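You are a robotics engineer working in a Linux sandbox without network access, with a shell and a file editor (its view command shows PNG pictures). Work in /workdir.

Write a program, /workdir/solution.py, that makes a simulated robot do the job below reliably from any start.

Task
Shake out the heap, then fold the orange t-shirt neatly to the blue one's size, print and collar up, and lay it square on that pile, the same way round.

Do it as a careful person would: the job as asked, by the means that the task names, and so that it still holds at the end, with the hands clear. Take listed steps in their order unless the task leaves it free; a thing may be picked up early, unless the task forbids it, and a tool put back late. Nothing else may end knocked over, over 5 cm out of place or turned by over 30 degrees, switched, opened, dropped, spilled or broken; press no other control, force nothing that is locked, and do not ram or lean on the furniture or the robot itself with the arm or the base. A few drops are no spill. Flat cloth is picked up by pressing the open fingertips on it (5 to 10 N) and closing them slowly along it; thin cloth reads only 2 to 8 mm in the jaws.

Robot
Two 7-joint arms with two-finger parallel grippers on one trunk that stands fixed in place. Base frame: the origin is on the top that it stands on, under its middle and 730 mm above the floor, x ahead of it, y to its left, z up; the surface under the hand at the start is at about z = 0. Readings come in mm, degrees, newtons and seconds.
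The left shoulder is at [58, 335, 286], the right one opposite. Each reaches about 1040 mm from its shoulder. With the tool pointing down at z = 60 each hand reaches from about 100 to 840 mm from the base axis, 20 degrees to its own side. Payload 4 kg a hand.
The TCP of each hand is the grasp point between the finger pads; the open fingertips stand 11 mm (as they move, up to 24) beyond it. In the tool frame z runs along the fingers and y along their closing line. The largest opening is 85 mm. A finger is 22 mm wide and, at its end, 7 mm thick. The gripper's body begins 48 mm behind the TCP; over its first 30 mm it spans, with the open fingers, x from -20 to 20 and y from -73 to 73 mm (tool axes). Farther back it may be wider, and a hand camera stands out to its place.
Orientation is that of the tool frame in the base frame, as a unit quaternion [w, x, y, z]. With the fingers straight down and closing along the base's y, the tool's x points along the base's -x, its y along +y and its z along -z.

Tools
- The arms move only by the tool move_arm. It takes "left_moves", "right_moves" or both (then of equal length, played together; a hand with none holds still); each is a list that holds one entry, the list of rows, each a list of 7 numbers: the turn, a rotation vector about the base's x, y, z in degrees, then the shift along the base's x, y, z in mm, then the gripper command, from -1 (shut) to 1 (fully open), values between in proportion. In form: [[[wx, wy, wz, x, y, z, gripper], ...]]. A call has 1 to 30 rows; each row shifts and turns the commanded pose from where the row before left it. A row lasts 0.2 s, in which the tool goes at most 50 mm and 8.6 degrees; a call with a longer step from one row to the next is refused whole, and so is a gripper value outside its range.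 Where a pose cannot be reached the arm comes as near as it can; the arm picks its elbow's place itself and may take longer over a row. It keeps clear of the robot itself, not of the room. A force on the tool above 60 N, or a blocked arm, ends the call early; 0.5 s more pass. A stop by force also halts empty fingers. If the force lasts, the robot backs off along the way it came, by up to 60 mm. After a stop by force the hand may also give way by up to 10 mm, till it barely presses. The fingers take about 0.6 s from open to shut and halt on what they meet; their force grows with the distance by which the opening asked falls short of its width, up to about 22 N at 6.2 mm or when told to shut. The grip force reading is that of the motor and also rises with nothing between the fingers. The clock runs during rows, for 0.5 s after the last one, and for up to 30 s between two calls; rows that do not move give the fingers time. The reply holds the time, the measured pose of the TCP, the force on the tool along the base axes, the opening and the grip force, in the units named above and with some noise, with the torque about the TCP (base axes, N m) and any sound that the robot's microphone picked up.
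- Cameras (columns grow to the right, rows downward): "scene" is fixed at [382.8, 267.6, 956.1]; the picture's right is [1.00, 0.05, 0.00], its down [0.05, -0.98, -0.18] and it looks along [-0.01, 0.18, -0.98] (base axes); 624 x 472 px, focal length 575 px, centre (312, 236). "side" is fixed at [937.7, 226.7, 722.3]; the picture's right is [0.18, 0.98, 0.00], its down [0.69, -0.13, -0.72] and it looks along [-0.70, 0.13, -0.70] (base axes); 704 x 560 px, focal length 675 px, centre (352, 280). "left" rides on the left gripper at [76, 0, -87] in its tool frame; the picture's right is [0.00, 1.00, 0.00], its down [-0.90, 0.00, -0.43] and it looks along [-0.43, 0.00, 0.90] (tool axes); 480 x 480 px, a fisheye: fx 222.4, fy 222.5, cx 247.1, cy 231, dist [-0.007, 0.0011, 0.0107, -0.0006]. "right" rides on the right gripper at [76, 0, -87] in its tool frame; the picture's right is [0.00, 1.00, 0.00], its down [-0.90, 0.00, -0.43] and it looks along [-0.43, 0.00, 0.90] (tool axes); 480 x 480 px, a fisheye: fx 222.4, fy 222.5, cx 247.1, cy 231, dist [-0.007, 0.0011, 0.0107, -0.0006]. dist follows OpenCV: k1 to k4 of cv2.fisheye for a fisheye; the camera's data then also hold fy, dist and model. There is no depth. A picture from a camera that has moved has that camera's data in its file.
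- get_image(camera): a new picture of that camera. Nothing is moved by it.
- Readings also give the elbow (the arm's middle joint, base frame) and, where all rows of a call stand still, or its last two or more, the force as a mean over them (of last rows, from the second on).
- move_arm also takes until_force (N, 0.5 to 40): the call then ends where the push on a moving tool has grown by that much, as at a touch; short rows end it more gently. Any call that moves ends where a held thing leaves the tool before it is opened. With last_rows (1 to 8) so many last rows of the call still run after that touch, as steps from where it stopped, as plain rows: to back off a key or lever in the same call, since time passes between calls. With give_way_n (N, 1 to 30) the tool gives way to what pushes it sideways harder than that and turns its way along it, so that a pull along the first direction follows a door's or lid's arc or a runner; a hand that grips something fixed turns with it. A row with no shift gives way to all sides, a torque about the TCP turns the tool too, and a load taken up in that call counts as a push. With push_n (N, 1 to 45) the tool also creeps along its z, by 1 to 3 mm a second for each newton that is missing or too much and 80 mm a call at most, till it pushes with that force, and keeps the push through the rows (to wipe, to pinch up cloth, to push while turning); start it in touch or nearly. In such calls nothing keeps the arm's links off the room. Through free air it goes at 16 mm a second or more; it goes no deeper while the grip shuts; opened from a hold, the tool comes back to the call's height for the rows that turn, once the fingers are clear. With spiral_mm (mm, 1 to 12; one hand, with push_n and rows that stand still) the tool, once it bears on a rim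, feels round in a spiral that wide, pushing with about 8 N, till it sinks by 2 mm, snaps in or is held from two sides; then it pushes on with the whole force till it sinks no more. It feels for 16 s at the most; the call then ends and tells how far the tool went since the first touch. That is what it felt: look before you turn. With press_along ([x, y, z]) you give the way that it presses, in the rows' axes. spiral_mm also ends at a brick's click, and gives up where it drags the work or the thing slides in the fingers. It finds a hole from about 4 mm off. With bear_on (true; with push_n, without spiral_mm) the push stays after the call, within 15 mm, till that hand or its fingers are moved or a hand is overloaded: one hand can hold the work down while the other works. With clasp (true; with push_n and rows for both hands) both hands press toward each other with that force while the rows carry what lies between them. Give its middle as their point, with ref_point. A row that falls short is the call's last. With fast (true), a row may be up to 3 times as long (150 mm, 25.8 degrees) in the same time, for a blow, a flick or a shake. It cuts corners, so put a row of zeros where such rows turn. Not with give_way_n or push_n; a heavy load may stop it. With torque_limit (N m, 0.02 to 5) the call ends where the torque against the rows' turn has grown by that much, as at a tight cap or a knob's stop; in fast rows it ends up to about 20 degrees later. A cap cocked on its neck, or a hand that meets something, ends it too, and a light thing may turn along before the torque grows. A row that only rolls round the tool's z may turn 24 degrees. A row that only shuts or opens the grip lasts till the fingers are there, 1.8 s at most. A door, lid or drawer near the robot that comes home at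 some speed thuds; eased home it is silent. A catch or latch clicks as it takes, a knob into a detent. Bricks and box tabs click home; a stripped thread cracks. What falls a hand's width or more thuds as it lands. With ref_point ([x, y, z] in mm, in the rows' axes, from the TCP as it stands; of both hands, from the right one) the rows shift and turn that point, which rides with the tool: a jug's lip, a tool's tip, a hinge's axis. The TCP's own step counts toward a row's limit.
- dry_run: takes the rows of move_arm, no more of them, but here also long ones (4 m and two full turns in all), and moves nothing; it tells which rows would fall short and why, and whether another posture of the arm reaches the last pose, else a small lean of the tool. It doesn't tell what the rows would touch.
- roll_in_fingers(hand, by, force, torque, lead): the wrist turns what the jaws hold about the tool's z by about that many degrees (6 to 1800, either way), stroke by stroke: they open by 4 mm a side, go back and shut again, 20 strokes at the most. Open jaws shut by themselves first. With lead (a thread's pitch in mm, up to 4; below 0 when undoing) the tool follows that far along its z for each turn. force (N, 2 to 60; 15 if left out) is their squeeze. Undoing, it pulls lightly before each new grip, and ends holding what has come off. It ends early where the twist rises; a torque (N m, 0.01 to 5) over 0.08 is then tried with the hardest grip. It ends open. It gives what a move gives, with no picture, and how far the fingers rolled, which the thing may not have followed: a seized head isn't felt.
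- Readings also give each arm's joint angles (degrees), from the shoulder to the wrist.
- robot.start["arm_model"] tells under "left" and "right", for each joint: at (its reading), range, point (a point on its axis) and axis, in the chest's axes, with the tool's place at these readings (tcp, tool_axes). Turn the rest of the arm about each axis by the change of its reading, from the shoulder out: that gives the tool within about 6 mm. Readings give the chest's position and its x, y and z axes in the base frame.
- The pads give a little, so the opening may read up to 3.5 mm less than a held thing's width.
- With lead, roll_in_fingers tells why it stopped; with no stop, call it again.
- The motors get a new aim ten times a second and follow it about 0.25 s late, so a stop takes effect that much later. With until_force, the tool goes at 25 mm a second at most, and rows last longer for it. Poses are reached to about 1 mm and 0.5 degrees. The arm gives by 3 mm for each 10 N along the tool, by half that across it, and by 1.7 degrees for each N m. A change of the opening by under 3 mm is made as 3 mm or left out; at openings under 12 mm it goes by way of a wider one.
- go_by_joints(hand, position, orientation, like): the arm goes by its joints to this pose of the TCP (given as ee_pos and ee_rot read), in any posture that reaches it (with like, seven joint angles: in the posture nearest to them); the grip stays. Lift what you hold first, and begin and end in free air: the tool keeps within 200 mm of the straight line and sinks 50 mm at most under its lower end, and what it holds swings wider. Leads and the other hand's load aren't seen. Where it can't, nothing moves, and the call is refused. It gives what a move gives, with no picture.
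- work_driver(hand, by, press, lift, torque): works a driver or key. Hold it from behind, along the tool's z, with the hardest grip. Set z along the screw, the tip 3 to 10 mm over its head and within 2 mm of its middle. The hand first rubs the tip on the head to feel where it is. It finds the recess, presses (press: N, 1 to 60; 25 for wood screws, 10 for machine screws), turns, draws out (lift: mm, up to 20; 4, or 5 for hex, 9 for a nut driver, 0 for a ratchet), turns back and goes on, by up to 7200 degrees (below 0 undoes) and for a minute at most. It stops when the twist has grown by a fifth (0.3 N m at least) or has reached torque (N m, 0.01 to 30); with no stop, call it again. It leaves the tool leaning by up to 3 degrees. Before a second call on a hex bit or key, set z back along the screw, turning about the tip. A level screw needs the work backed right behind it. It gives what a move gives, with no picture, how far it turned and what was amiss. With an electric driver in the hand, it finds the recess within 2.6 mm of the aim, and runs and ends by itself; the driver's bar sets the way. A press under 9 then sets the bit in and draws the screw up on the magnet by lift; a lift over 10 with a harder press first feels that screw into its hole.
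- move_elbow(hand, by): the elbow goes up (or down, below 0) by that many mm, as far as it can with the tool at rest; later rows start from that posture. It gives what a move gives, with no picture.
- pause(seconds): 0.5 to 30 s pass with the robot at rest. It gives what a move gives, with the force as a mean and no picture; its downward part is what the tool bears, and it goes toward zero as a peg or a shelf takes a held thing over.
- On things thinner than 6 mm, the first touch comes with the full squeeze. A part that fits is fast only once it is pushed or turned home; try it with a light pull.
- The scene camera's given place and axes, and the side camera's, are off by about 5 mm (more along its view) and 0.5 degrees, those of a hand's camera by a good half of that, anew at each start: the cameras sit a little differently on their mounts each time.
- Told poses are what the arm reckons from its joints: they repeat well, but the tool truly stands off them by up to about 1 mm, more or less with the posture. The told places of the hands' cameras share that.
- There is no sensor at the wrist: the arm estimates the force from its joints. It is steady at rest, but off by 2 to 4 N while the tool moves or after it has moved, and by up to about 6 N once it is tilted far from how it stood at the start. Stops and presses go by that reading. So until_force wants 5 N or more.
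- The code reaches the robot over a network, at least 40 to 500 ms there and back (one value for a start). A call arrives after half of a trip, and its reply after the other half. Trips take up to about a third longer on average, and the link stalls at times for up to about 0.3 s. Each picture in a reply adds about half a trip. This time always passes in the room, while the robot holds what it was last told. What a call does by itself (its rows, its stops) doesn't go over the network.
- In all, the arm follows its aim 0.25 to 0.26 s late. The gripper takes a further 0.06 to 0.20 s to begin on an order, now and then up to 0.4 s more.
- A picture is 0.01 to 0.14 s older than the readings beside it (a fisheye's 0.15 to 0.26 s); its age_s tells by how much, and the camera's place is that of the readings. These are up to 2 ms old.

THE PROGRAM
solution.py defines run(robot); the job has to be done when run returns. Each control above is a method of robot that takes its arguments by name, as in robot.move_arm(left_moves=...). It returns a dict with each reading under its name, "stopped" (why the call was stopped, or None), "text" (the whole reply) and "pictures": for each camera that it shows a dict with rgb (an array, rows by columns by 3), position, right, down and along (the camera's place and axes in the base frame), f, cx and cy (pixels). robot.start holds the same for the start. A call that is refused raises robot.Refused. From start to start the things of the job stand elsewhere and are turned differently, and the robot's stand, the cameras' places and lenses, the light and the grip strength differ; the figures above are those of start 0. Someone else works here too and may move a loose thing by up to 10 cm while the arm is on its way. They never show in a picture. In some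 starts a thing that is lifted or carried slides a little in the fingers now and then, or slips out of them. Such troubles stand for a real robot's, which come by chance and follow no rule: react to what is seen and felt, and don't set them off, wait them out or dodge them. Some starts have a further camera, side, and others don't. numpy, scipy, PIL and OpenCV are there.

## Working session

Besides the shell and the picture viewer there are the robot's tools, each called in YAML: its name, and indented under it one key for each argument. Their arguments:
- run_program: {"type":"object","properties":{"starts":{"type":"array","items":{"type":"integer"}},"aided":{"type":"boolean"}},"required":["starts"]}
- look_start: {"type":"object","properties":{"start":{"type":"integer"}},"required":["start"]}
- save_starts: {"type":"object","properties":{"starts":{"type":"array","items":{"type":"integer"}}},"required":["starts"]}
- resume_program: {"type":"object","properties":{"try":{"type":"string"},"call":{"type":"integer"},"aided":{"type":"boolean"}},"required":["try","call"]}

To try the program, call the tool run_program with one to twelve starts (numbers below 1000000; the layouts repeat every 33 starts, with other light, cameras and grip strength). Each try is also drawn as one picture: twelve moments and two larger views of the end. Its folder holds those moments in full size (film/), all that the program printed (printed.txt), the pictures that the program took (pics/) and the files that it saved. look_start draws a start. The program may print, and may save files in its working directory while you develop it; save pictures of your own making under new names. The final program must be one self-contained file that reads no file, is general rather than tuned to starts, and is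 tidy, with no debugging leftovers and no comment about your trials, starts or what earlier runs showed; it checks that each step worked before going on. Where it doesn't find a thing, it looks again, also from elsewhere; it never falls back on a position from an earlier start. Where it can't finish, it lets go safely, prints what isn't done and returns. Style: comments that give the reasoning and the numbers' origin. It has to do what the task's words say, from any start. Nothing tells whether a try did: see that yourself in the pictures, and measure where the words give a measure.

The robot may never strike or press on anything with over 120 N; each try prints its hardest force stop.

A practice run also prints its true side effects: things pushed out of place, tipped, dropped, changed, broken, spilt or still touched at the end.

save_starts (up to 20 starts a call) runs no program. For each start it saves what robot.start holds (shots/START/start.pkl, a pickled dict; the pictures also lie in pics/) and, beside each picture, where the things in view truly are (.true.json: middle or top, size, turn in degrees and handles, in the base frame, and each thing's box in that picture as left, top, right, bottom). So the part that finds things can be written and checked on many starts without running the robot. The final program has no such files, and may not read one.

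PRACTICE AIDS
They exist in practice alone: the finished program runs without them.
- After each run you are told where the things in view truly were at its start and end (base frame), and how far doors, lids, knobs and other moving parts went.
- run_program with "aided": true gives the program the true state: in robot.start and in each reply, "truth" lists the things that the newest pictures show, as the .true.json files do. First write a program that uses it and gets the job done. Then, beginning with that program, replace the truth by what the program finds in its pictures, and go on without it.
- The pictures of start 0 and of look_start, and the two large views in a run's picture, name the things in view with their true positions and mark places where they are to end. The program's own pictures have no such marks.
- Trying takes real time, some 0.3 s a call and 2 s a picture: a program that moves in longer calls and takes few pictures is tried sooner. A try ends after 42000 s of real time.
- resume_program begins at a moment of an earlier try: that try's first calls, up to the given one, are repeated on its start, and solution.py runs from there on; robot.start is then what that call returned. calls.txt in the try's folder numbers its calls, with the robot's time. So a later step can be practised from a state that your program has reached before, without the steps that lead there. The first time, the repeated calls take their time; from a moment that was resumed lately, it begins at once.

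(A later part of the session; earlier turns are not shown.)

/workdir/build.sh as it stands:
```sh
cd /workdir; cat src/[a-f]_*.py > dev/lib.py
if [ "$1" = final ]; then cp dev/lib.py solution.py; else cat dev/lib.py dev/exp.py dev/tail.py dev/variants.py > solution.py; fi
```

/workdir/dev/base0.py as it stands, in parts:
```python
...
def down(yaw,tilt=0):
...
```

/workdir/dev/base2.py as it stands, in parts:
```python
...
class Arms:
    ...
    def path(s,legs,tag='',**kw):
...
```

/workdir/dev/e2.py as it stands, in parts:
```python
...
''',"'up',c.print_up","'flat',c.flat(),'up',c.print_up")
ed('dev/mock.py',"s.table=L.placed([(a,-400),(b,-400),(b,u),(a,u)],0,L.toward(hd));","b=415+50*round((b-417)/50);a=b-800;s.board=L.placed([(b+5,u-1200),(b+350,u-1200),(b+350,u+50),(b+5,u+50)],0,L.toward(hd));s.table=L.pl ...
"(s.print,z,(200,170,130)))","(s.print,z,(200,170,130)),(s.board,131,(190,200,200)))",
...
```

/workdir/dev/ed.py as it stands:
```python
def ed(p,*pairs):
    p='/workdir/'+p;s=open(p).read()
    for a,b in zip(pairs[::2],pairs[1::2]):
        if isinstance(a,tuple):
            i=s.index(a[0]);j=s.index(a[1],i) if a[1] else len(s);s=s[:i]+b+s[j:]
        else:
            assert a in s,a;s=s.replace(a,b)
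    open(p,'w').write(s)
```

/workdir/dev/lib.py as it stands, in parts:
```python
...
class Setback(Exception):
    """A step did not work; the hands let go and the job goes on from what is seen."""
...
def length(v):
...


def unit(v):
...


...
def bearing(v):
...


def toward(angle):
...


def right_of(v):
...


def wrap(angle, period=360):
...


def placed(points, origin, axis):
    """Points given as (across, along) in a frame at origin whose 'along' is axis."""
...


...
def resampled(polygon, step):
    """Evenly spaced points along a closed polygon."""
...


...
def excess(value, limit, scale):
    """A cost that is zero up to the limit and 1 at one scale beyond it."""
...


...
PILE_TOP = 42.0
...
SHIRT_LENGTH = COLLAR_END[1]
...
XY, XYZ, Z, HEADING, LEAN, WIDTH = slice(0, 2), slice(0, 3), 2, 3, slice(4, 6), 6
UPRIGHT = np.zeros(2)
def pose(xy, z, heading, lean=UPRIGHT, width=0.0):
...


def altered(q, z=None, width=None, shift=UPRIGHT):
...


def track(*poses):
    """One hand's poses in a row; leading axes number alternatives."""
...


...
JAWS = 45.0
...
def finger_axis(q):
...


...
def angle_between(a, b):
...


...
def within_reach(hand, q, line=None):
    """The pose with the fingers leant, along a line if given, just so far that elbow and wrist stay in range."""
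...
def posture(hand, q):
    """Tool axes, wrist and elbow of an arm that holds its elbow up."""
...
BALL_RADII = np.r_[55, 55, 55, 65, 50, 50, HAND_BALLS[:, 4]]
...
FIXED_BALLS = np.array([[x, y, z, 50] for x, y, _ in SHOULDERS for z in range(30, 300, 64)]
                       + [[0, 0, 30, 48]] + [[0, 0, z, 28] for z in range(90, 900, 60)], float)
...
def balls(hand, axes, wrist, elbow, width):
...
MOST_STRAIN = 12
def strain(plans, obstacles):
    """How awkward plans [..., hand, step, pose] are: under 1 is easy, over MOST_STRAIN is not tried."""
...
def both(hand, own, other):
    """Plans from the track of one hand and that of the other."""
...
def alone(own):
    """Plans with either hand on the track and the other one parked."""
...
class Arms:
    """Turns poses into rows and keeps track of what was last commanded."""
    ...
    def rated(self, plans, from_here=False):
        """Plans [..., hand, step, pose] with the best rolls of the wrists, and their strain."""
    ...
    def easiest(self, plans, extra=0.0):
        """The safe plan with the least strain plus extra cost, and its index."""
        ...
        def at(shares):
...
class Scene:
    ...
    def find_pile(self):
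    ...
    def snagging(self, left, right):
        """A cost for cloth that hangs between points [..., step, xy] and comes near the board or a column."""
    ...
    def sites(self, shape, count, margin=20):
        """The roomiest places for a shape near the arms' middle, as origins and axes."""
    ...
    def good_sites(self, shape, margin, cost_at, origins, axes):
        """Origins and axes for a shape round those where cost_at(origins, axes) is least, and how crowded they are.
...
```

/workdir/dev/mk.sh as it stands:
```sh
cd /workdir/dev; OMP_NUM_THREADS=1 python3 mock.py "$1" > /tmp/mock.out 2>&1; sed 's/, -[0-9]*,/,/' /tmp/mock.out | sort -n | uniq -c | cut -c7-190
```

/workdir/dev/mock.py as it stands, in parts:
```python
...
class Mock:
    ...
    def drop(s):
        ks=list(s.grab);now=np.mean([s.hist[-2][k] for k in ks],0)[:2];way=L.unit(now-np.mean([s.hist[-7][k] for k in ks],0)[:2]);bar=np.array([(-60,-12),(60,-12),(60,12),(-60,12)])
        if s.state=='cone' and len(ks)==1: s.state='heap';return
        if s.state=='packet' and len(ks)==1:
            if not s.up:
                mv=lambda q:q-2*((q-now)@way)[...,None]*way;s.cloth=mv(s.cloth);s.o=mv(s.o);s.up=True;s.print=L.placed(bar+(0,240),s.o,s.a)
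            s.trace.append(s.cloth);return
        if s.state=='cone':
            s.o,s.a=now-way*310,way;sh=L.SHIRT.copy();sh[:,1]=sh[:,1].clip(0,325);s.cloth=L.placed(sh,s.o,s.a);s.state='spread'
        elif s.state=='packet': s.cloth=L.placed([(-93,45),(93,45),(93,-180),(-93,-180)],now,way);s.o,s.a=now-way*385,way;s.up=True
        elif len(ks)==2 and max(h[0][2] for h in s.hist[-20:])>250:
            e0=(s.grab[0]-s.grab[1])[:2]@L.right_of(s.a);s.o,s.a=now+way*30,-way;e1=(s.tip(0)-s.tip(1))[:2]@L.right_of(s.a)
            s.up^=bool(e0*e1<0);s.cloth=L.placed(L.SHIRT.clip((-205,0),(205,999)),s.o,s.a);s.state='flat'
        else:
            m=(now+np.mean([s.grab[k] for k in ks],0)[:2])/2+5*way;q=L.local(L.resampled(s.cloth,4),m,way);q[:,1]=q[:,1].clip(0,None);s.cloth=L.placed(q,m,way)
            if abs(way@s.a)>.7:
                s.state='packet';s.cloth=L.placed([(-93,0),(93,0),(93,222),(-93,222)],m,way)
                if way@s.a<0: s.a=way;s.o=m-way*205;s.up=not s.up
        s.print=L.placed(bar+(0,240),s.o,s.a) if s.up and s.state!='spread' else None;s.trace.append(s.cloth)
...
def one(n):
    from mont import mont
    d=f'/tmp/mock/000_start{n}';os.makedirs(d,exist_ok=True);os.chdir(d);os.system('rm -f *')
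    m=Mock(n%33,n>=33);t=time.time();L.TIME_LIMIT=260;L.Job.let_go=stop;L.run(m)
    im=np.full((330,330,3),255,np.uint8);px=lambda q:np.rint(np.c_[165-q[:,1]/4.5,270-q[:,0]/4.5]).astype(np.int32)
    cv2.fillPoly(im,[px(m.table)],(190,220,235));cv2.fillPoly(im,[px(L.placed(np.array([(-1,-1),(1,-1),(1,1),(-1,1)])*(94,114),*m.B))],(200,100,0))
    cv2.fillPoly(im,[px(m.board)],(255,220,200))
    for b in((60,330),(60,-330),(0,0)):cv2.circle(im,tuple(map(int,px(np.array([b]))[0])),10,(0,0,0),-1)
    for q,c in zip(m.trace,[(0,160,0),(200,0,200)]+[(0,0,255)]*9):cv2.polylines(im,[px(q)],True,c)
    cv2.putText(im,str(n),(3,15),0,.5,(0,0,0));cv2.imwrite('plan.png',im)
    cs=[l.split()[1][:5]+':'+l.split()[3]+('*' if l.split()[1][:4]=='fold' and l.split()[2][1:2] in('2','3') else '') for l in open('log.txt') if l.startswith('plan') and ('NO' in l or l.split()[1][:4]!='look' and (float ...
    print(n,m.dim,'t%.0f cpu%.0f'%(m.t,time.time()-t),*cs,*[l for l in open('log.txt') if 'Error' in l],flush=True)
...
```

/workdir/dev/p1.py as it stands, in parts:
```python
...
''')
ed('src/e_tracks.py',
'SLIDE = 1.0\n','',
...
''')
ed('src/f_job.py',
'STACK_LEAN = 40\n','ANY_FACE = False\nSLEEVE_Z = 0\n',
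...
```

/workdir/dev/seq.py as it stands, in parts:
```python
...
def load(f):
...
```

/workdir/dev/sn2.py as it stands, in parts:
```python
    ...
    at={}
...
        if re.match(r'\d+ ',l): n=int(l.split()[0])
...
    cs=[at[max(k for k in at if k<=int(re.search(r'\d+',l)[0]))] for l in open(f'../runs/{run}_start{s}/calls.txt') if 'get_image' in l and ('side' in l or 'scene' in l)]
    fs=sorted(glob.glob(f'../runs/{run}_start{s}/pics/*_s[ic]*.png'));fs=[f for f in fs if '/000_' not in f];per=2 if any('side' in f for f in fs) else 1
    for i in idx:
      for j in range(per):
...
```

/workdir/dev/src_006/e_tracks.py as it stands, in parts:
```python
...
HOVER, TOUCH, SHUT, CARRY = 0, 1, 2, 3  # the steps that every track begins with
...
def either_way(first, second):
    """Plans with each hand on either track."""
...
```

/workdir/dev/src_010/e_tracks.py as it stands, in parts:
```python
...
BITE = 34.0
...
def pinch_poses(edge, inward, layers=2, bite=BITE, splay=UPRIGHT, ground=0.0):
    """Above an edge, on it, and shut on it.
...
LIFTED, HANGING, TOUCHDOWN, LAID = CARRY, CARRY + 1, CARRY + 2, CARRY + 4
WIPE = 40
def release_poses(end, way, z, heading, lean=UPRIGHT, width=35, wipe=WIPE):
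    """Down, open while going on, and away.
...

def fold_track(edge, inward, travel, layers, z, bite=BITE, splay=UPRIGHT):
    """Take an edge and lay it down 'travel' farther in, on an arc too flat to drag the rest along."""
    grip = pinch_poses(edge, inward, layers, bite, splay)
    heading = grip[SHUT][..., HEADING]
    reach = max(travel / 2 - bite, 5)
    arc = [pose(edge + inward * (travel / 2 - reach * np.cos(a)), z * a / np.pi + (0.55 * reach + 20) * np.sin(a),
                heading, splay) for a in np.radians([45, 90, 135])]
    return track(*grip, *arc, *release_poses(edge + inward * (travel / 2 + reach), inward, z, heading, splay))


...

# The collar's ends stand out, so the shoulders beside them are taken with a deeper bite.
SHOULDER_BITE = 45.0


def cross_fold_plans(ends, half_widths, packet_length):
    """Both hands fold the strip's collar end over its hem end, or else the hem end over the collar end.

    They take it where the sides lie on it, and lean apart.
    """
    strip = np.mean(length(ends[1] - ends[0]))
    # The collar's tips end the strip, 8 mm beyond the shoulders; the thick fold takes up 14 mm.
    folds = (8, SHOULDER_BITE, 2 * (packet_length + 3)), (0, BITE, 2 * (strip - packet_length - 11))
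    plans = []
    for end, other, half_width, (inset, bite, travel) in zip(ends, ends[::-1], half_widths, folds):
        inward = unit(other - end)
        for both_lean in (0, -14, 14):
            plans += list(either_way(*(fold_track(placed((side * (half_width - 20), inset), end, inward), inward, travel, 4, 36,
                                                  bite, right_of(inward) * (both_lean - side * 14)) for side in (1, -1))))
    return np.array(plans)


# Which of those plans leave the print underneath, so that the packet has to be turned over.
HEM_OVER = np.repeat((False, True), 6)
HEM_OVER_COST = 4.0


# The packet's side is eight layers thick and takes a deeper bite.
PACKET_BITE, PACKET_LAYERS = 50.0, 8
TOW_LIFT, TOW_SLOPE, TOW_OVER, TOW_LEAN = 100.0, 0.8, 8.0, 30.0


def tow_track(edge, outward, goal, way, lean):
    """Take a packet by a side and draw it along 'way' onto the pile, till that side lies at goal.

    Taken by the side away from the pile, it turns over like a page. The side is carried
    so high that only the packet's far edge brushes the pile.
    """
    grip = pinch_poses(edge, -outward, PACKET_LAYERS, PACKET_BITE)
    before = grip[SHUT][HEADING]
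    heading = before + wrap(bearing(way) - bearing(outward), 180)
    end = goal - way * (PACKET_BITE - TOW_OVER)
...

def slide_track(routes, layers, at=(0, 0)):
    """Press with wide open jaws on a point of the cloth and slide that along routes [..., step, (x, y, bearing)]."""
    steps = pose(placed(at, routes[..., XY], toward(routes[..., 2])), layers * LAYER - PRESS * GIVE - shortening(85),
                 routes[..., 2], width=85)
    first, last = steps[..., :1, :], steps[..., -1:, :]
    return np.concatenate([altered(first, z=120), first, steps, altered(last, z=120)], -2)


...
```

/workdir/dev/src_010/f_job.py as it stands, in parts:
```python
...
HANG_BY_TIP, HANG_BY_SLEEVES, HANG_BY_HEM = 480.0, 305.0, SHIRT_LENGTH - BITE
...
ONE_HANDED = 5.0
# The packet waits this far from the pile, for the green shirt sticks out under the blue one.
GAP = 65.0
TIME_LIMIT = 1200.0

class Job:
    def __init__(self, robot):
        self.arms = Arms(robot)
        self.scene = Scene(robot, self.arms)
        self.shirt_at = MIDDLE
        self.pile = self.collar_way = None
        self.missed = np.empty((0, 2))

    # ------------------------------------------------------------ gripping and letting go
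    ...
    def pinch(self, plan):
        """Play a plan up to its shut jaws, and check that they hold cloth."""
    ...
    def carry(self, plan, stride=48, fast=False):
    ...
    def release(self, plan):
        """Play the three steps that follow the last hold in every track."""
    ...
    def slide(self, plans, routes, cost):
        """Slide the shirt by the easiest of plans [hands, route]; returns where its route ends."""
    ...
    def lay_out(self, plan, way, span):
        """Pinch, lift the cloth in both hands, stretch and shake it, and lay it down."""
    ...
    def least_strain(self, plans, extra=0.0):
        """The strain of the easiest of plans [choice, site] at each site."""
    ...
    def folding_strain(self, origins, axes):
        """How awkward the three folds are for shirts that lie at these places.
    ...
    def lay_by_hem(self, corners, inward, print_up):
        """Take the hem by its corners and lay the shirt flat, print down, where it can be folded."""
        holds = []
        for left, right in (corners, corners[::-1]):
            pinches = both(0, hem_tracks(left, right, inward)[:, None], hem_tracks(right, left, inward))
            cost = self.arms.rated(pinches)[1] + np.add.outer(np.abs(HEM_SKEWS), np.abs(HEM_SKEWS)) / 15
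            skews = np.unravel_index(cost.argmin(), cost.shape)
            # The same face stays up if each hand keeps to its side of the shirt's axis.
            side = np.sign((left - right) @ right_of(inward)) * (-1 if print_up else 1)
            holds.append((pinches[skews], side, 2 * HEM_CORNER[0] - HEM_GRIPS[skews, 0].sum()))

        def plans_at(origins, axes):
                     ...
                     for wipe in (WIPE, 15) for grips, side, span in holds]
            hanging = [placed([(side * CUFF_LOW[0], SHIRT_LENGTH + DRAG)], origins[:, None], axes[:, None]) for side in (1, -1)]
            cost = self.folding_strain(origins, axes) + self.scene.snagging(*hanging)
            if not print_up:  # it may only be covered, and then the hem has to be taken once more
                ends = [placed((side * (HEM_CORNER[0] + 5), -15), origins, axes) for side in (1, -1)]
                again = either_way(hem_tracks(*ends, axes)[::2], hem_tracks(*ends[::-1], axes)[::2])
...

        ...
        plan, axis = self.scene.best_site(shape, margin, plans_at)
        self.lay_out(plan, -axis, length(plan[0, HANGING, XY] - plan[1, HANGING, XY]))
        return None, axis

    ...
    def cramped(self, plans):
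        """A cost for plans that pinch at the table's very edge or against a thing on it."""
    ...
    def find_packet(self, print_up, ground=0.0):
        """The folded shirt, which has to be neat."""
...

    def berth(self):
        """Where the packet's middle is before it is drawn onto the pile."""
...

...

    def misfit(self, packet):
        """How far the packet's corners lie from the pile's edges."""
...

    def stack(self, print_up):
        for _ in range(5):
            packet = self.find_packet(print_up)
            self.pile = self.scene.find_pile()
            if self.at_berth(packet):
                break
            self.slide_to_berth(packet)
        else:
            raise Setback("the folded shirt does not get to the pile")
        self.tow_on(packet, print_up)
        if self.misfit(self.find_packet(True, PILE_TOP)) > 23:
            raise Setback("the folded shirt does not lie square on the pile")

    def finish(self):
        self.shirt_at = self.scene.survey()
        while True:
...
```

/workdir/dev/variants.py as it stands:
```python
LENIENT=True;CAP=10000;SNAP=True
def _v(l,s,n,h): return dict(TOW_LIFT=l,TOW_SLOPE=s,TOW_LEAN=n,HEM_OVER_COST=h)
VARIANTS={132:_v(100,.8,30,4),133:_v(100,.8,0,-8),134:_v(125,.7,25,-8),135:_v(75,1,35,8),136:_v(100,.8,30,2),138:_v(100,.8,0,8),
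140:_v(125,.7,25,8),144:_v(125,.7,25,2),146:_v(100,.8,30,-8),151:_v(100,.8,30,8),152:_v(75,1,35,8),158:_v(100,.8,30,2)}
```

```bash
cd /workdir/dev && grep -n "side" ../runs/010_start133/calls.txt | head -3 | cut -c1-140 && python3 - <<'EOF'
from ed import ed
ed('dev/sn2.py',("    lines=open(","    fs=sorted"),'''    at={}
    for l in open(f'../runs/{run}_start{s}/log.txt'):
        if re.match(r'\\d+ ',l): n=int(l.split()[0])
        if '#T' in l: p=l.split();at[n]=np.mean(eval(p[1])+[eval(p[2])],0)
    cs=[at[max(k for k in at if k<=int(re.search(r'\\d+',l)[0]))] for l in open(f'../runs/{run}_start{s}/calls.txt') if 'get_image' in l and ('side' in l or 'scene' in l)]
''')
EOF
python3 sn2.py 010 6 300 180 "[0]" 133 134 135 136 144 151 158 132 138 140 152 && echo drawn
```

```text
Traceback (most recent call last):
  File "/workdir/dev/sn2.py", line 21, in <module>
    mont(ims,'m.png',cols,h)
    ~~~~^^^^^^^^^^^^^^^^^^^^
  File "/workdir/dev/mont.py", line 12, in mont
    W=max(r.shape[1] for r in rows)
ValueError: max() iterable argument is empty
```

```bash
cd /workdir/dev && sed -n 103,110p ../runs/010_start133/calls.txt | cut -c1-160; cat ../runs/010_start133/pics/132_side.json | tr -d ' \n' | cut -c1-400; echo; ls ../runs/010_start133/pics | grep -c true
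```

```text
103 285.3 s move_arm
104 285.4 s get_image
105 285.5 s get_image
106 289.8 s move_arm
107 291.6 s go_by_joints
108 291.7 s get_image
109 291.8 s get_image
110 295.3 s move_arm
{"position":[880.3,-112.2,559.4],"right":[0.6054,0.7959,0.0],"down":[0.3496,-0.2659,-0.8984],"along":[-0.715,0.5439,-0.4392],"f":769.3,"cx":352.0,"cy":280.0,"age_s":0.053}

0
```

```bash
cd /workdir/dev && python3 - <<'EOF'
from ed import ed
ed('dev/sn2.py',("    cs=[at","    fs=sorted"),'''    gi=[int(l.split()[0]) for l in open(f'../runs/{run}_start{s}/calls.txt') if 'get_image' in l];al=[f for f in sorted(glob.glob(f'../runs/{run}_start{s}/pics/*.png')) if '/000_' not in f];assert len(gi)==len(al),(len(gi),len(al))
    cs=[at[max(k for k in at if k<=n+5)] for n,f in zip(gi,al) if '_side' in f or '_scene' in f]
''')
EOF
python3 sn2.py 010 6 300 190 "[0]" 133 134 135 136 144 151 158 132 138 140 152 && echo drawn
```

```text
drawn
```

View /workdir/dev/m.png

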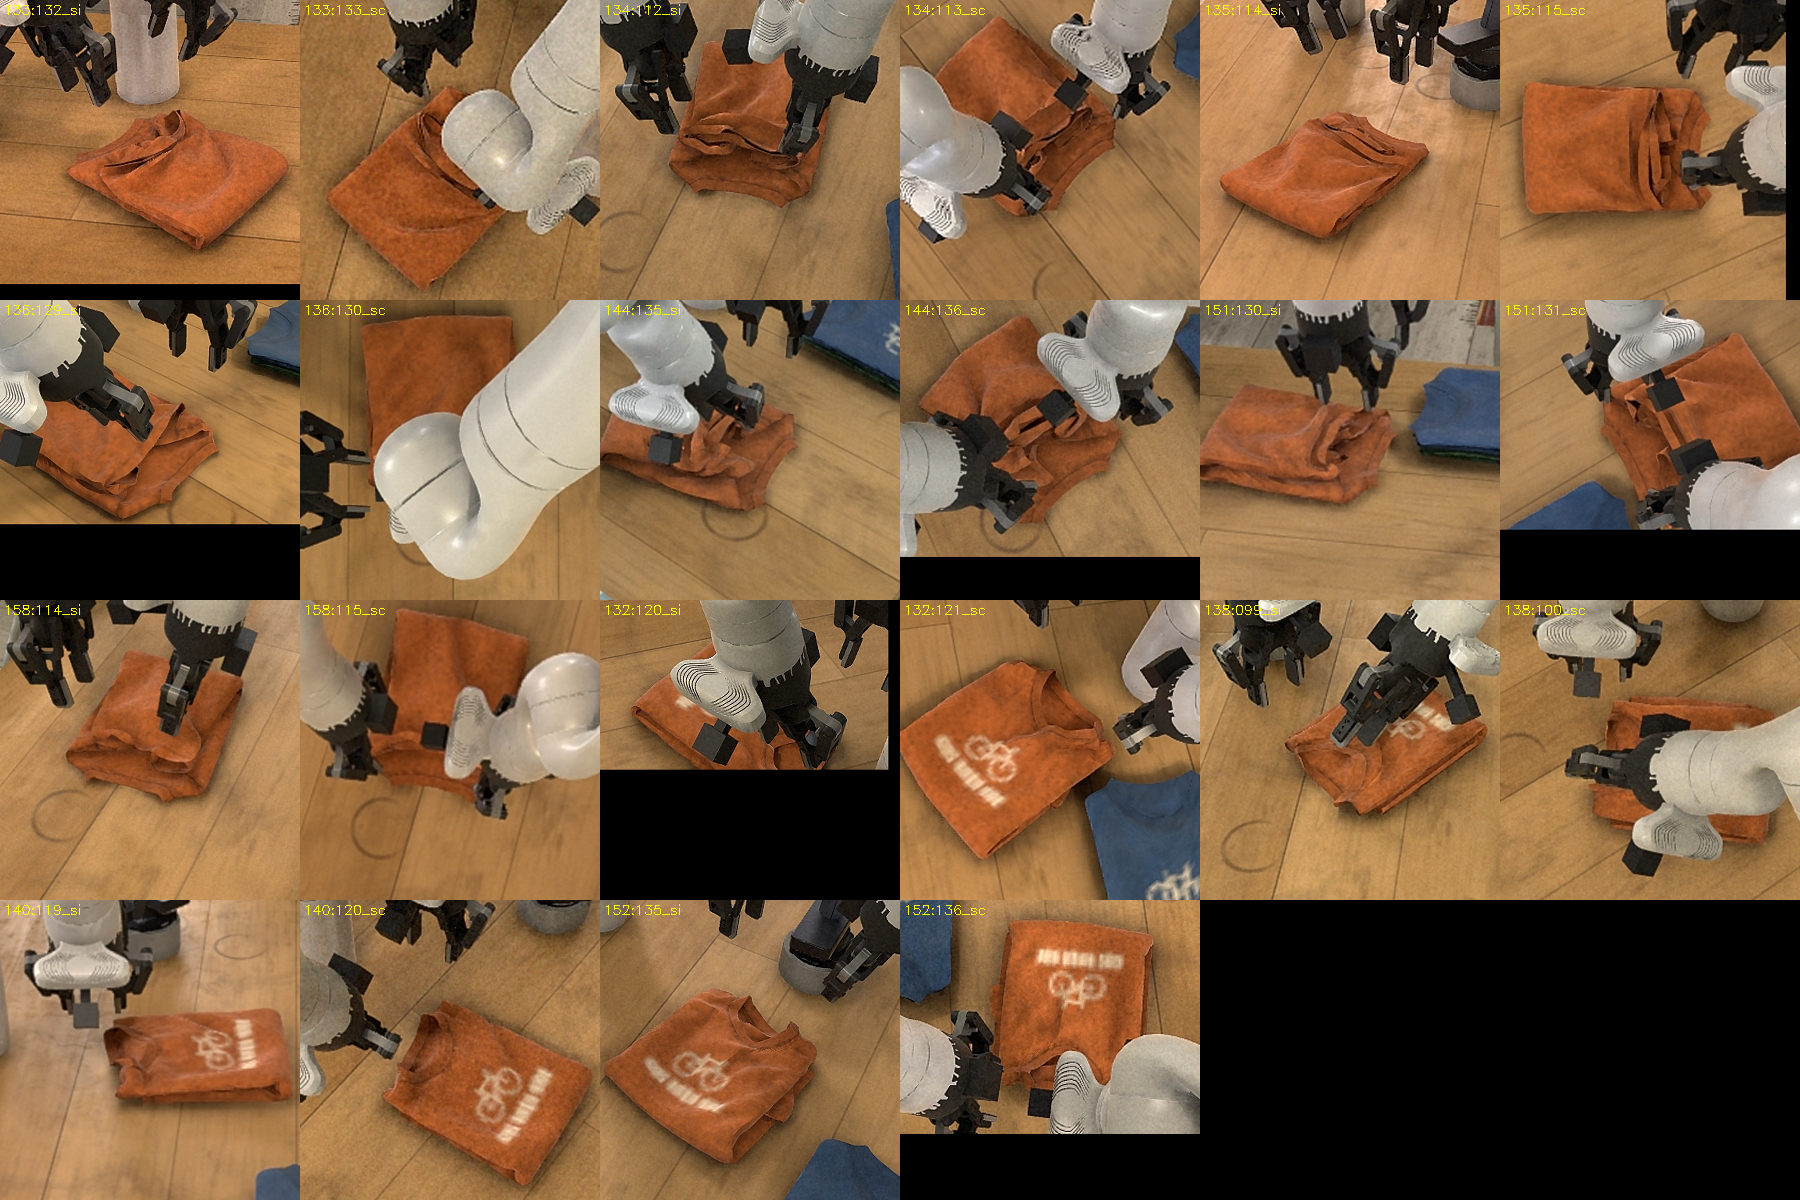

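```bash
cd /workdir && cat > /tmp/e.py <<'EOF'
import sys;sys.path.insert(0,'/workdir/dev')
from ed import ed
ed('src/e_tracks.py',
'def fold_track(edge, inward, travel, layers, z, bite=BITE, splay=UPRIGHT):','def fold_track(edge, inward, travel, layers, z, bite=BITE, splay=UPRIGHT, wipe=WIPE):',
'inward, z, heading, splay))','inward, z, heading, splay, wipe=wipe))',
('# The collar\'s ends stand out','def slide_track'),
'''# The collar's ends stand out, so the shoulders beside them are taken with a deeper bite.
SHOULDER_BITE = 45.0
# Hands that work side by side lean apart by this much, and may both lean one way besides.
SPLAY = 14.0
COMMON_LEANS = (0, -SPLAY, SPLAY)


def cross_fold_plans(ends, half_widths, packet_length):
    """Both hands fold the strip's collar end over its hem end, or else the hem end over the collar end.

    They take it where the sides lie on it.
    """
    strip = np.mean(length(ends[1] - ends[0]))
    # The collar's tips end the strip, 8 mm beyond the shoulders. The hem's loose layers need a closer wipe.
    folds = ((8, SHOULDER_BITE, 2 * (packet_length + 3), 36, WIPE),
             (0, BITE, 2 * (strip - packet_length - 4), 27, WIPE + 15))
    plans = []
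    for end, other, half_width, (inset, bite, travel, z, wipe) in zip(ends, ends[::-1], half_widths, folds):
        inward = unit(other - end)
        for lean in COMMON_LEANS:
            plans += list(either_way(*(fold_track(placed((side * (half_width - 20), inset), end, inward), inward, travel, 4, z,
                                                  bite, right_of(inward) * (lean - side * SPLAY), wipe) for side in (1, -1))))
    return np.array(plans)


# Which of those plans leave the print underneath, so that the packet has to be turned over.
HEM_OVER = np.repeat((False, True), 2 * len(COMMON_LEANS))
HEM_OVER_COST = 4.0

PACKET_LAYERS = 8
# The packet is held this far from its fold, which is 30 mm inside the edge of its shorter hem half.
HOLD = 147.0
# Where the two hands are, from the pile's far edge, when the hanging packet starts down. Beyond the edge
# is best, for then the packet is drawn straight; but one hand may not reach that far.
TOUCHDOWNS = np.array([(-45, -45), (-45, -20), (-35, 0), (-25, 20), (-10, 35), (5, 50), (20, 65)])
TOUCHDOWNS = np.vstack([TOUCHDOWNS, TOUCHDOWNS[1:, ::-1]])
LAY_BACK, LAY_LOW, LAY_WIPE = 25.0, 22.0, 65.0


def stack_plans(centres, axes, size, print_up, pile, touchdown):
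    """Both hands lift the packet by its open end and lay it on the pile, fold first.

    Shoulders and hem are held together, so no fold can open. Either face may come up, as the packet hangs free.
    """
    half_span, bite = min(size[0], pile.size[0]) / 2 - 23, np.clip(size[1] - 10 - HOLD, 50, 75)
    lines, across = right_of(axes) * (1 if print_up else -1), right_of(pile.axis)  # toward the left hand
    before = wrap(bearing(lines) - 90) + 90
    turn = wrap(bearing(across) - 90) + 90 - before  # the way round in which the arms don't cross
    folds, goal = centres - axes * size[1] / 2, pile.centre - pile.axis * size[1] / 2
    hang = PILE_TOP + HOLD + 12  # the round fold stretches as it hangs
    narrowed = np.sqrt(half_span ** 2 - np.ptp(touchdown) ** 2 / 4)

    def hand_track(side, start, first_lean, last_lean):
        grip = pinch_poses(folds + axes * (HOLD + bite) + side * half_span * lines, -axes, PACKET_LAYERS, bite,
                           lines * (first_lean - side * SPLAY))
        carried = []
        for share in np.linspace(0, 1, 4):
            line, heading = toward(before + share * turn), grip[SHUT][..., HEADING] + share * turn
            middle = (1 - share) * (folds + 50 * axes) + share * (goal + (touchdown.mean() + 90) * pile.axis)
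            splay = line * ((1 - share) * first_lean + share * last_lean - side * SPLAY)
            lean = splay - share * LAY_BACK * pile.axis
            carried.append(pose(middle + side * half_span * line, hang + 30, heading, lean))
        slope = [(narrowed, start, hang + 20), (narrowed, max(start + 5, 10), hang - 26), (half_span, HOLD - 25, PILE_TOP + LAY_LOW + 16)]
        return track(*grip, *carried, *(pose(placed((side * s, t), goal, pile.axis), z, heading, lean) for s, t, z in slope),
                     *release_poses(placed((side * half_span, HOLD), goal, pile.axis), pile.axis, PILE_TOP + LAY_LOW,
                                    heading, splay, JAWS, LAY_WIPE))

    return np.array([both(0, hand_track(1, touchdown[0], *leans), hand_track(-1, touchdown[1], *leans))
                     for leans in itertools.product(COMMON_LEANS, repeat=2)])


''')
ed('src/f_job.py',
'''# The packet waits this far from the pile, for the green shirt sticks out under the blue one.
GAP = 65.0
''','',
('    def berth','    def misfit'),
'''    def slide_packet(self, packet, print_up):
        """Slide the packet to where both hands can take it, or as far toward that as one hand can."""
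        shape, start = resampled(packet.shape(), 25), np.r_[packet.centre, bearing(packet.axis)]

        def cost_at(centres, axes):
            effort = length(np.c_[centres - packet.centre, angle_between(axes, packet.axis)] / (100, 100, 40))
            return effort + 2 * self.least_strain(stack_plans(centres, axes, packet.size, print_up, self.pile, TOUCHDOWNS[0]))

        centres, axes, crowding = self.scene.good_sites(shape, 60, cost_at, *self.scene.sites(shape, 3, 60))
        routes, cost = self.scene.routes(shape, start, np.c_[centres, bearing(axes)], cost_at(centres, axes) + crowding)
        self.collar_way = toward(self.slide(alone(slide_track(routes, PACKET_LAYERS - 1)), routes, cost)[2])

    def lay_on_pile(self, plan):
        self.pinch(plan)
        self.carry(plan[:, CARRY:-7], 30)
        # A brisk turn at the pile's far edge swings the fold outward just as it comes down.
        self.carry(plan[:, -7:-3], (45, 40, 20, 14))
        self.release(plan)
        self.shirt_at = self.pile.centre

''',
('    def stack(self','        if self.misfit'),
'''    def stack(self, print_up):
        for most_strain in np.linspace(9, 2 * MOST_STRAIN, 5):
            packet = self.find_packet(print_up)
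            self.pile = self.scene.find_pile()
            plans = np.array([stack_plans(packet.centre, packet.axis, packet.size, print_up, self.pile, touchdown)
                              for touchdown in TOUCHDOWNS])
            with contextlib.suppress(NoRoom):
                plan, _ = self.arms.easiest(plans, (TOUCHDOWNS.max(1, keepdims=True) + 45) / 12)
                if strain(plan[:, :CARRY], self.arms.obstacles) + self.cramped(plan) < most_strain:
                    break
            self.slide_packet(packet, print_up)
        else:
            raise Setback("the hands have no room to take the folded shirt")
        self.lay_on_pile(plan)
''',
'''        self.missed = np.empty((0, 2))
''','''        # Where pinches have missed and where the collar has been laid; the same step there would end the same.
        self.missed = self.laid = np.empty((0, 2))
''',
'''            cost = self.folding_strain(origins, axes) + self.scene.snagging(*hanging)
''','''            cost = self.folding_strain(origins, axes) + self.scene.snagging(*hanging)
            cost = cost + excess(80 - length((origins + axes * SHIRT_LENGTH)[:, None] - self.laid), 0, 30).sum(-1)
''',
'''        self.lay_out(plan, -axis, length''','''        self.laid = np.vstack([self.laid, plan[:, LAID, XY].mean(0) + axis * HANG_BY_HEM])
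        self.lay_out(plan, -axis, length''')
ed('dev/mock.py',"elif s.state=='packet': s.cloth=L.placed([(-93,45),(93,45),(93,-180),(-93,-180)],now,way);s.o,s.a=now-way*385,way;s.up=True","elif s.state=='packet': s.cloth=L.placed([(-93,75),(93,75),(93,-147),(-93,-147)],now,way);s.o,s.a=now-way*355,way;s.up=True",
"or 'make_' in l","or 'make_' in l or 'stack' in l or 'slide' in l","cs=[l.split()[1][:5]+':'+l.split()[3]","cs=[l.split()[1][:5]+(l.split()[2] if l.split()[1] in('stack','fold') else '')+':'+l.split()[3]")
EOF
python3 /tmp/e.py && echo "VARIANTS={};CAP=400;SNAP=False" > dev/variants.py && sh build.sh && time sh dev/mk.sh "[27,1,11,13,4,8,30,28,7,9,12,34]"
```

```text
1 Starting over: the hands have no room to take the folded shirt.
1 1 (45, 365, 858) t192 cpu49 lay_b:5/32 fold_:9/14 make_:2/9 stack-:NO470 slide:1/21 stack[3,1]:7/13 OK
1 4 (45, 365, 803) t190 cpu46 lay_b:1/45 fold_:4/9 make_:1/2 fold[3]:8/8* stack-:NO350 slide:0/24 stack[0,1]:6/6 OK
1 7 (0, 415, 614) t184 cpu52 lay_b:1/12 make_:1/8 stack-:NO17 slide:0/14 stack[0,3]:6/6 OK
1 8 (-45, 315, 861) t188 cpu48 make_:1/2 stack-:NO58 slide:0/12 stack[0,3]:5/5 OK
1 9 (0, 415, 806) t173 cpu40 stack-:NO79 slide:0/8 stack[0,1]:2/2 OK
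1 11 (45, 515, 907) t179 cpu40 lay_b:4/11 stack-:NO88 slide:0/19 stack[2,3]:6/10 OK
1 12 (45, 365, 762) t187 cpu45 lay_b:3/43 fold_:3/8 make_:1/2 fold[3]:7/7* stack-:NO366 slide:1/25 stack[0,3]:6/6 OK
1 13 (45, 365, 759) t190 cpu48 lay_b:7/42 fold_:2/7 make_:1/2 fold[3]:8/8* stack-:NO369 slide:0/24 stack[2,3]:6/9 OK
1 27 (45, 465, 854) t179 cpu38 lay_b:5/14 fold_:3/8 stack-:NO95 slide:0/22 stack[5,2]:5/13 OK
1 28 (45, 365, 753) t215 cpu79 lay_b:4/43 fold_:3/8 make_:1/2 fold[3]:9/9* stack-:NO354 slide:0/315 stack-:NO173 slide:0/305 stack-:NO173 slide:0/304 stack-:NO173 slide:0/305 FAIL
1 30 (45, 465, 709) t179 cpu40 lay_b:4/14 fold_:2/7 stack-:NO100 slide:0/41 stack[0,2]:10/10 OK
1 34 (45, 365, 858) t200 cpu55 lay_b:5/32 lay_b:3/11 fold[9]:5/9 stack-:NO287 slide:1/16 stack[4,2]:5/12 OK
real	5m14.359s
user	9m30.324s
sys	0m6.788s
```

```bash
cd /tmp/mock; for s in 28 30 27 4 7 1; do echo == $s; grep -A1 -E "^plan (stack)|^box" 000_start$s/log.txt | grep -E "^(plan s|box|   why)" | tail -7; done
```

```text
== 28
   why Lroll 29@1.0 Rroll 36@9.0 Rlean 3@1.0 Rfixed 125@13.0 arms 70@13.0
box 94 [382,146] -177 [183,220] out 1 full 0.99
plan stack - NO173
   why Lroll 29@1.0 Rroll 36@9.0 Rlean 3@1.0 Rfixed 126@13.0 arms 70@13.0
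box 103 [382,146] -177 [183,220] out 1 full 1.00
plan stack - NO174
   why Lroll 29@1.0 Rroll 36@9.0 Rlean 3@1.0 Rfixed 126@13.0 arms 70@13.0
== 30
box 61 [497,204] 30 [184,221] out 0 full 0.99
plan stack - NO100
   why Lfixed 9@13.0 Rlean 8@1.0 Runeven 43@1.0 Rfixed 9@13.0 arms 92@-0.3
box 70 [379,-16] -170 [184,220] out 1 full 0.99
plan stack [0,2] 10/10
   why Lstraight 2@0.7 Lfixed 11@13.0 Rlean 2@7.0
box 82 [207,464] -130 [187,224] out 1 full 0.99
== 27
box 61 [487,204] 30 [183,221] out 1 full 0.99
plan stack - NO95
   why Rlean 7@1.0 Runeven 33@1.0 arms 76@2.0
box 70 [391,76] -130 [185,221] out 1 full 0.99
plan stack [5,2] 5/13
   why Rlean 5@7.0 arms 3@0.0
box 82 [376,582] -118 [187,225] out 1 full 0.99
== 4
box 67 [455,354] 47 [184,220] out 0 full 0.99
plan stack - NO350
   why Rlean 9@1.0 Runeven 357@1.0 arms 64@-0.3
box 76 [326,120] 152 [185,221] out 0 full 0.99
plan stack [0,1] 6/6
   why Llean 2@1.3 Rlean 5@7.0 arms 6@-0.7
box 88 [257,570] -128 [187,224] out 1 full 0.99
== 7
box 67 [250,-68] 153 [184,219] out 1 full 0.99
plan stack - NO17
   why arms 17@2.0
box 76 [344,-118] 131 [185,221] out 1 full 0.99
plan stack [0,3] 6/6
   why Llean 3@1.0 arms 4@-0.3
box 88 [324,196] 166 [187,224] out 1 full 1.00
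== 1
box 67 [421,407] 67 [184,220] out 1 full 0.99
plan stack - NO470
   why Rfar 15@7.0 Rroll 142@10.0 Rlean 12@1.0 Runeven 515@1.0 Rfixed 4@3.0 arms 86@3.0
box 76 [365,145] 158 [184,220] out 1 full 1.00
plan stack [3,1] 7/13
   why Rlean 5@7.0 arms 4@-0.7
box 88 [282,641] -135 [187,224] out 0 full 1.00
```

```bash
cd /workdir && cat > /tmp/e.py <<'EOF'
import sys;sys.path.insert(0,'/workdir/dev')
from ed import ed
ed('src/e_tracks.py',
('    def hand_track','def slide_track'),
'''    def hand_track(hand, first_lean, last_lean, forward):
        side, start = (1, -1)[hand], touchdown[hand]
        grip = pinch_poses(folds + axes * (HOLD + bite) + side * half_span * lines, -axes, PACKET_LAYERS, bite,
                           lines * (first_lean - side * SPLAY))
        carried = []
        for share in np.linspace(0, 1, 4):
            line, heading = toward(before + share * turn), grip[SHUT][..., HEADING] + share * turn
            middle = (1 - share) * (folds + 50 * axes) + share * (goal + (touchdown.mean() + 90) * pile.axis)
            lean = line * ((1 - share) * first_lean + share * last_lean - side * SPLAY) + share * (forward - LAY_BACK) * pile.axis
            carried.append(pose(middle + side * half_span * line, hang + 30, heading, lean))
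        slope = [(narrowed, start, hang + 20), (narrowed, max(start + 5, 10), hang - 26), (half_span, HOLD - 25, PILE_TOP + LAY_LOW + 16)]
        carried += [pose(placed((side * s, t), goal, pile.axis), z, heading, lean) for s, t, z in slope]
        end = within_reach(hand, pose(placed((side * half_span, HOLD), goal, pile.axis), PILE_TOP + LAY_LOW, heading,
                                      lean + LAY_BACK * pile.axis))
        # In a leant hand one of the opening fingers sinks; the front one may, once it is past the pile.
        sinks = 35 / 2 * finger_axis(end)[..., XY] @ pile.axis
        return track(*grip, *carried, end, altered(end, end[..., Z] - 3 + np.abs(sinks), 35, 10 * pile.axis),
                     altered(end, end[..., Z] - 6 + np.maximum(sinks, 0), 35, LAY_WIPE * pile.axis),
                     altered(end, end[..., Z] + 50, JAWS, LAY_WIPE * pile.axis))

    return np.array([both(0, hand_track(0, *leans), hand_track(1, *leans))
                     for leans in itertools.product(COMMON_LEANS, COMMON_LEANS, (0, 30))])


''')
EOF
python3 /tmp/e.py && sh build.sh && time sh dev/mk.sh "[28,30,29,27,10,24,61,63]"; cd /tmp/mock; for s in 28 30 29 10 24; do echo == $s; grep -A1 -E "^plan (stack)|^box|SETB" 000_start$s/log.txt | grep -E "^(plan s|box|   why|SETB)" | tail -5; done
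```

```text
1 Starting over: the arms have no room for the last fold.
2 Starting over: the hands have no room to take the folded shirt.
1 10 (-45, 415, 719) t191 cpu84 sprea:5/31 lay_b:8/217 make_:0/32 make_:2/9 make_:2/116 make_:0/110 make_:0/100 make_:0/92 make_:0/53 FAIL
1 24 (-45, 465, 810) t203 cpu55 sprea:12/18 lay_b:6/139 make_:2/33 fold_:5/10 make_:2/21 fold[8]:6/10 stack-:NO91 slide:0/10 stack[0,5]:3/3 OK
1 27 (45, 465, 854) t179 cpu45 lay_b:5/14 fold_:3/8 stack-:NO94 slide:0/14 stack[5,1]:4/12 OK
1 28 (45, 365, 753) t213 cpu95 lay_b:4/43 fold_:3/8 make_:1/2 fold[3]:9/9* stack-:NO351 slide:0/78 stack-:NO34 slide:0/71 stack-:NO34 slide:0/71 stack-:NO34 slide:0/71 FAIL
1 29 (45, 515, 712) t178 cpu42 lay_b:4/13 fold[10]:4/8 stack-:NO49 slide:0/12 stack[0,1]:2/2 OK
1 30 (45, 465, 709) t177 cpu43 lay_b:4/14 fold_:2/7 stack-:NO100 slide:0/17 stack[0,1]:3/3 OK
1 61 (45, 365, 753) t244 cpu125 lay_b:4/43 lay_b:2/19 make_:1/3 make_:1/11 fold[9]:6/10 stack-:NO424 slide:0/68 stack-:NO32 slide:0/65 stack-:NO32 slide:0/65 stack-:NO32 FAIL
1 63 (45, 465, 709) t210 cpu65 lay_b:4/14 lay_b:1/20 make_:1/2 fold[7]:3/7 stack-:NO77 slide:0/9 stack[0,1]:2/2 OK
== 28
box 103 [355,159] -73 [183,219] out 1 full 1.00
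SETBACK the arms have no room for the next step
plan stack - NO34
   why Rfixed 34@12.0 arms 14@-0.3
SETBACK the hands have no room to take the folded shirt
== 30
plan stack - NO100
   why Rlean 8@1.0 Runeven 43@1.0 arms 92@-0.3
box 70 [438,78] 168 [184,220] out 1 full 1.00
plan stack [0,1] 3/3
box 82 [207,464] -130 [187,224] out 1 full 0.99
== 29
plan stack - NO49
   why Rroll 5@1.0 Rfixed 5@1.0 arms 63@-0.3
box 70 [390,4] 2 [182,220] out 1 full 1.00
plan stack [0,1] 2/2
box 82 [289,404] -117 [186,224] out 1 full 1.00
== 10
box 71 [306,-17] 54 [185,427] out 3 full 0.99
box 77 [306,-17] 56 [185,427] out 2 full 0.99
box 83 [314,-23] 55 [185,427] out 2 full 0.99
box 89 [210,-115] 94 [184,428] out 1 full 0.99
SETBACK the arms have no room for the last fold
== 24
plan stack - NO91
   why Lroll 38@1.0 Llean 3@1.3 Lfixed 81@2.3 arms 54@-0.3
box 82 [227,-40] 7 [183,220] out 1 full 1.00
plan stack [0,5] 3/3
box 94 [474,-269] 169 [187,223] out 1 full 0.99
real	5m4.711s
user	9m4.517s
sys	0m6.100s
```

```bash
cd /workdir/dev && cat > t12.py <<'EOF'
import json,glob,sys,numpy as np,lib as L
class P: pass
A=L.Arms.__new__(L.Arms);A.obstacles=[]
for s in eval(sys.argv[1]):
    t={}
    for f in glob.glob(f'../shots/{s}/pics/*.true.json'):
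        for x in json.load(open(f))['things']: t[x['name']]=x
    B=t['folded blue t-shirt'];p=P();p.centre=np.array(B['centre'][:2]);p.axis=L.toward(B['yaw']+90);p.size=np.array([189,229.])
    pl=np.array([L.stack_plans(np.array([400,50.]),L.toward(-165),np.array([180,222.]),True,p,td) for td in L.TOUCHDOWNS[:7]])
    q,c=A.rated(pl);k=np.unravel_index((c+np.arange(7)[:,None]*1.5).argmin(),c.shape);print(s,[int(i) for i in k],c.min(1).round(0))
    if c[k]>9:
        print(c[k[0]].round())
        for h in(0,1):
            z=L.within_reach(h,q[k][h]);b=L.balls(h,*L.posture(h,z),z[:,6]);g=(L.length(b[:,:,None]-L.FIXED_BALLS[:,:3])-L.BALL_RADII[:,None]-L.FIXED_BALLS[:,3]).min(-1)[:,3:];print(g[-4:].round())
EOF
OMP_NUM_THREADS=1 python3 t12.py "range(33)"; grep -E "^(plan [^l]|plan la|cloth|box|   why|SETB)" /tmp/mock/000_start10/log.txt | cut -c1-110; cp /tmp/mock/000_start10/plan.png m.png; python3 -c "
import cv2;cv2.imwrite('m.png',cv2.resize(cv2.imread('m.png'),None,fx=2,fy=2))"
```

```text
0 [0, 13] [6. 6. 6. 6. 6. 6. 6.]
1 [4, 13] [128.  52.  21.   9.   6.   6.   6.]
2 [0, 13] [6. 6. 6. 6. 6. 6. 6.]
3 [0, 13] [6. 6. 6. 6. 6. 6. 6.]
4 [0, 15] [8. 6. 6. 6. 6. 6. 6.]
5 [0, 13] [7. 7. 7. 7. 7. 7. 7.]
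6 [0, 15] [6. 6. 6. 7. 7. 7. 7.]
7 [0, 13] [7. 7. 7. 7. 7. 7. 7.]
8 [0, 15] [6. 6. 6. 6. 6. 6. 6.]
9 [0, 13] [6. 6. 6. 6. 6. 6. 6.]
10 [0, 13] [6. 6. 6. 6. 6. 6. 6.]
11 [2, 15] [59. 18.  8.  6.  6.  6.  6.]
12 [0, 13] [6. 6. 6. 6. 6. 6. 6.]
13 [2, 13] [38. 12.  6.  6.  6.  6.  6.]
14 [0, 13] [6. 7. 7. 7. 7. 7. 7.]
15 [0, 13] [6. 6. 6. 6. 6. 6. 6.]
16 [0, 13] [6. 6. 6. 6. 6. 6. 6.]
17 [0, 13] [6. 6. 6. 6. 6. 6. 6.]
18 [0, 13] [7. 7. 7. 7. 7. 7. 7.]
19 [0, 15] [6. 6. 6. 7. 8. 8. 8.]
20 [0, 13] [7. 7. 7. 7. 7. 7. 7.]
21 [0, 13] [6. 6. 6. 6. 6. 6. 6.]
22 [0, 13] [6. 6. 6. 6. 6. 6. 6.]
23 [0, 13] [6. 6. 6. 6. 6. 6. 6.]
24 [0, 17] [6. 6. 6. 6. 6. 6. 6.]
25 [0, 13] [6. 6. 6. 6. 6. 6. 6.]
26 [0, 13] [6. 6. 6. 6. 6. 6. 6.]
27 [4, 15] [173.  72.  29.  11.   6.   6.   6.]
28 [0, 17] [30. 30. 30. 30. 30. 30. 30.]
[239.  69. 216.  70. 179.  69. 239.  83. 216.  84. 179.  83. 174.  34.
 168.  43. 112.  30.]
[[306. 275. 255. 257. 230. 201. 188. 264. 184. 224. 201. 191. 180. 187.
  190.]
 [306. 273. 250. 250. 222. 195. 182. 260. 176. 218. 204. 194. 174. 176.
  178.]
 [306. 260. 223. 209. 185. 162. 153. 237. 137. 186. 175. 171. 154. 158.
  162.]
 [306. 264. 232. 223. 189. 163. 153. 237. 138. 185. 178. 173. 153. 157.
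  162.]]
[[132. 187. 164. 172. 138.  99.  78.  83. 124.  52.  71.  84. 127.  96.
   86.]
 [126. 187. 159. 163. 129.  88.  68.  74. 114.  40.  50.  61. 120. 102.
   92.]
 [ 96. 173. 129. 112.  76.  35.  15.  21.  60. -11.   8.  26.  67.  53.
   51.]
 [ 92. 168. 145. 122.  74.  33.  17.  20.  61.  -9.   1.  25.  66.  59.
   53.]]
29 [0, 13] [6. 6. 6. 6. 6. 6. 6.]
30 [0, 13] [6. 6. 6. 6. 6. 6. 6.]
31 [0, 13] [6. 6. 6. 6. 6. 6. 6.]
32 [0, 13] [6. 6. 6. 7. 7. 7. 7.]
cloth 8 overlap 0.153 flat False up False [448,-380] -142 hems 0
plan trail_out [1,5,4] 0/-26
plan trail_plan [0,12] 0/0
cloth 16 overlap 0.266 flat False up False [353,-385] 116 hems 0
plan spread [0] 0/0
plan spread [0,1] 5/31
   why Lroll 2@5.0 Lfixed 6@5.7
cloth 27 overlap 0.758 flat False up False [175,-32] 45 hems 1
plan lay_by_hem [0,0] 8/217
   why Lfixed 8@1.0 arms 6@9.0
cloth 37 overlap 0.951 flat True up False [110,-32] 5 hems 1
plan make_room [2,23] 0/32
plan fold_side [2] 0/0
plan make_room [1,0] 2/9
plan fold_side [1] 0/5
box 65 [276,-55] 46 [185,429] out 2 full 0.99
plan make_room [1,41] 2/116
box 71 [306,-17] 54 [185,427] out 3 full 0.99
plan make_room [3,3] 0/110
box 77 [306,-17] 56 [185,427] out 2 full 0.99
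plan make_room [3,11] 0/100
box 83 [314,-23] 55 [185,427] out 2 full 0.99
plan make_room [2,10] 0/92
box 89 [210,-115] 94 [184,428] out 1 full 0.99
plan make_room [2,10] 0/53
SETBACK the arms have no room for the last fold
```

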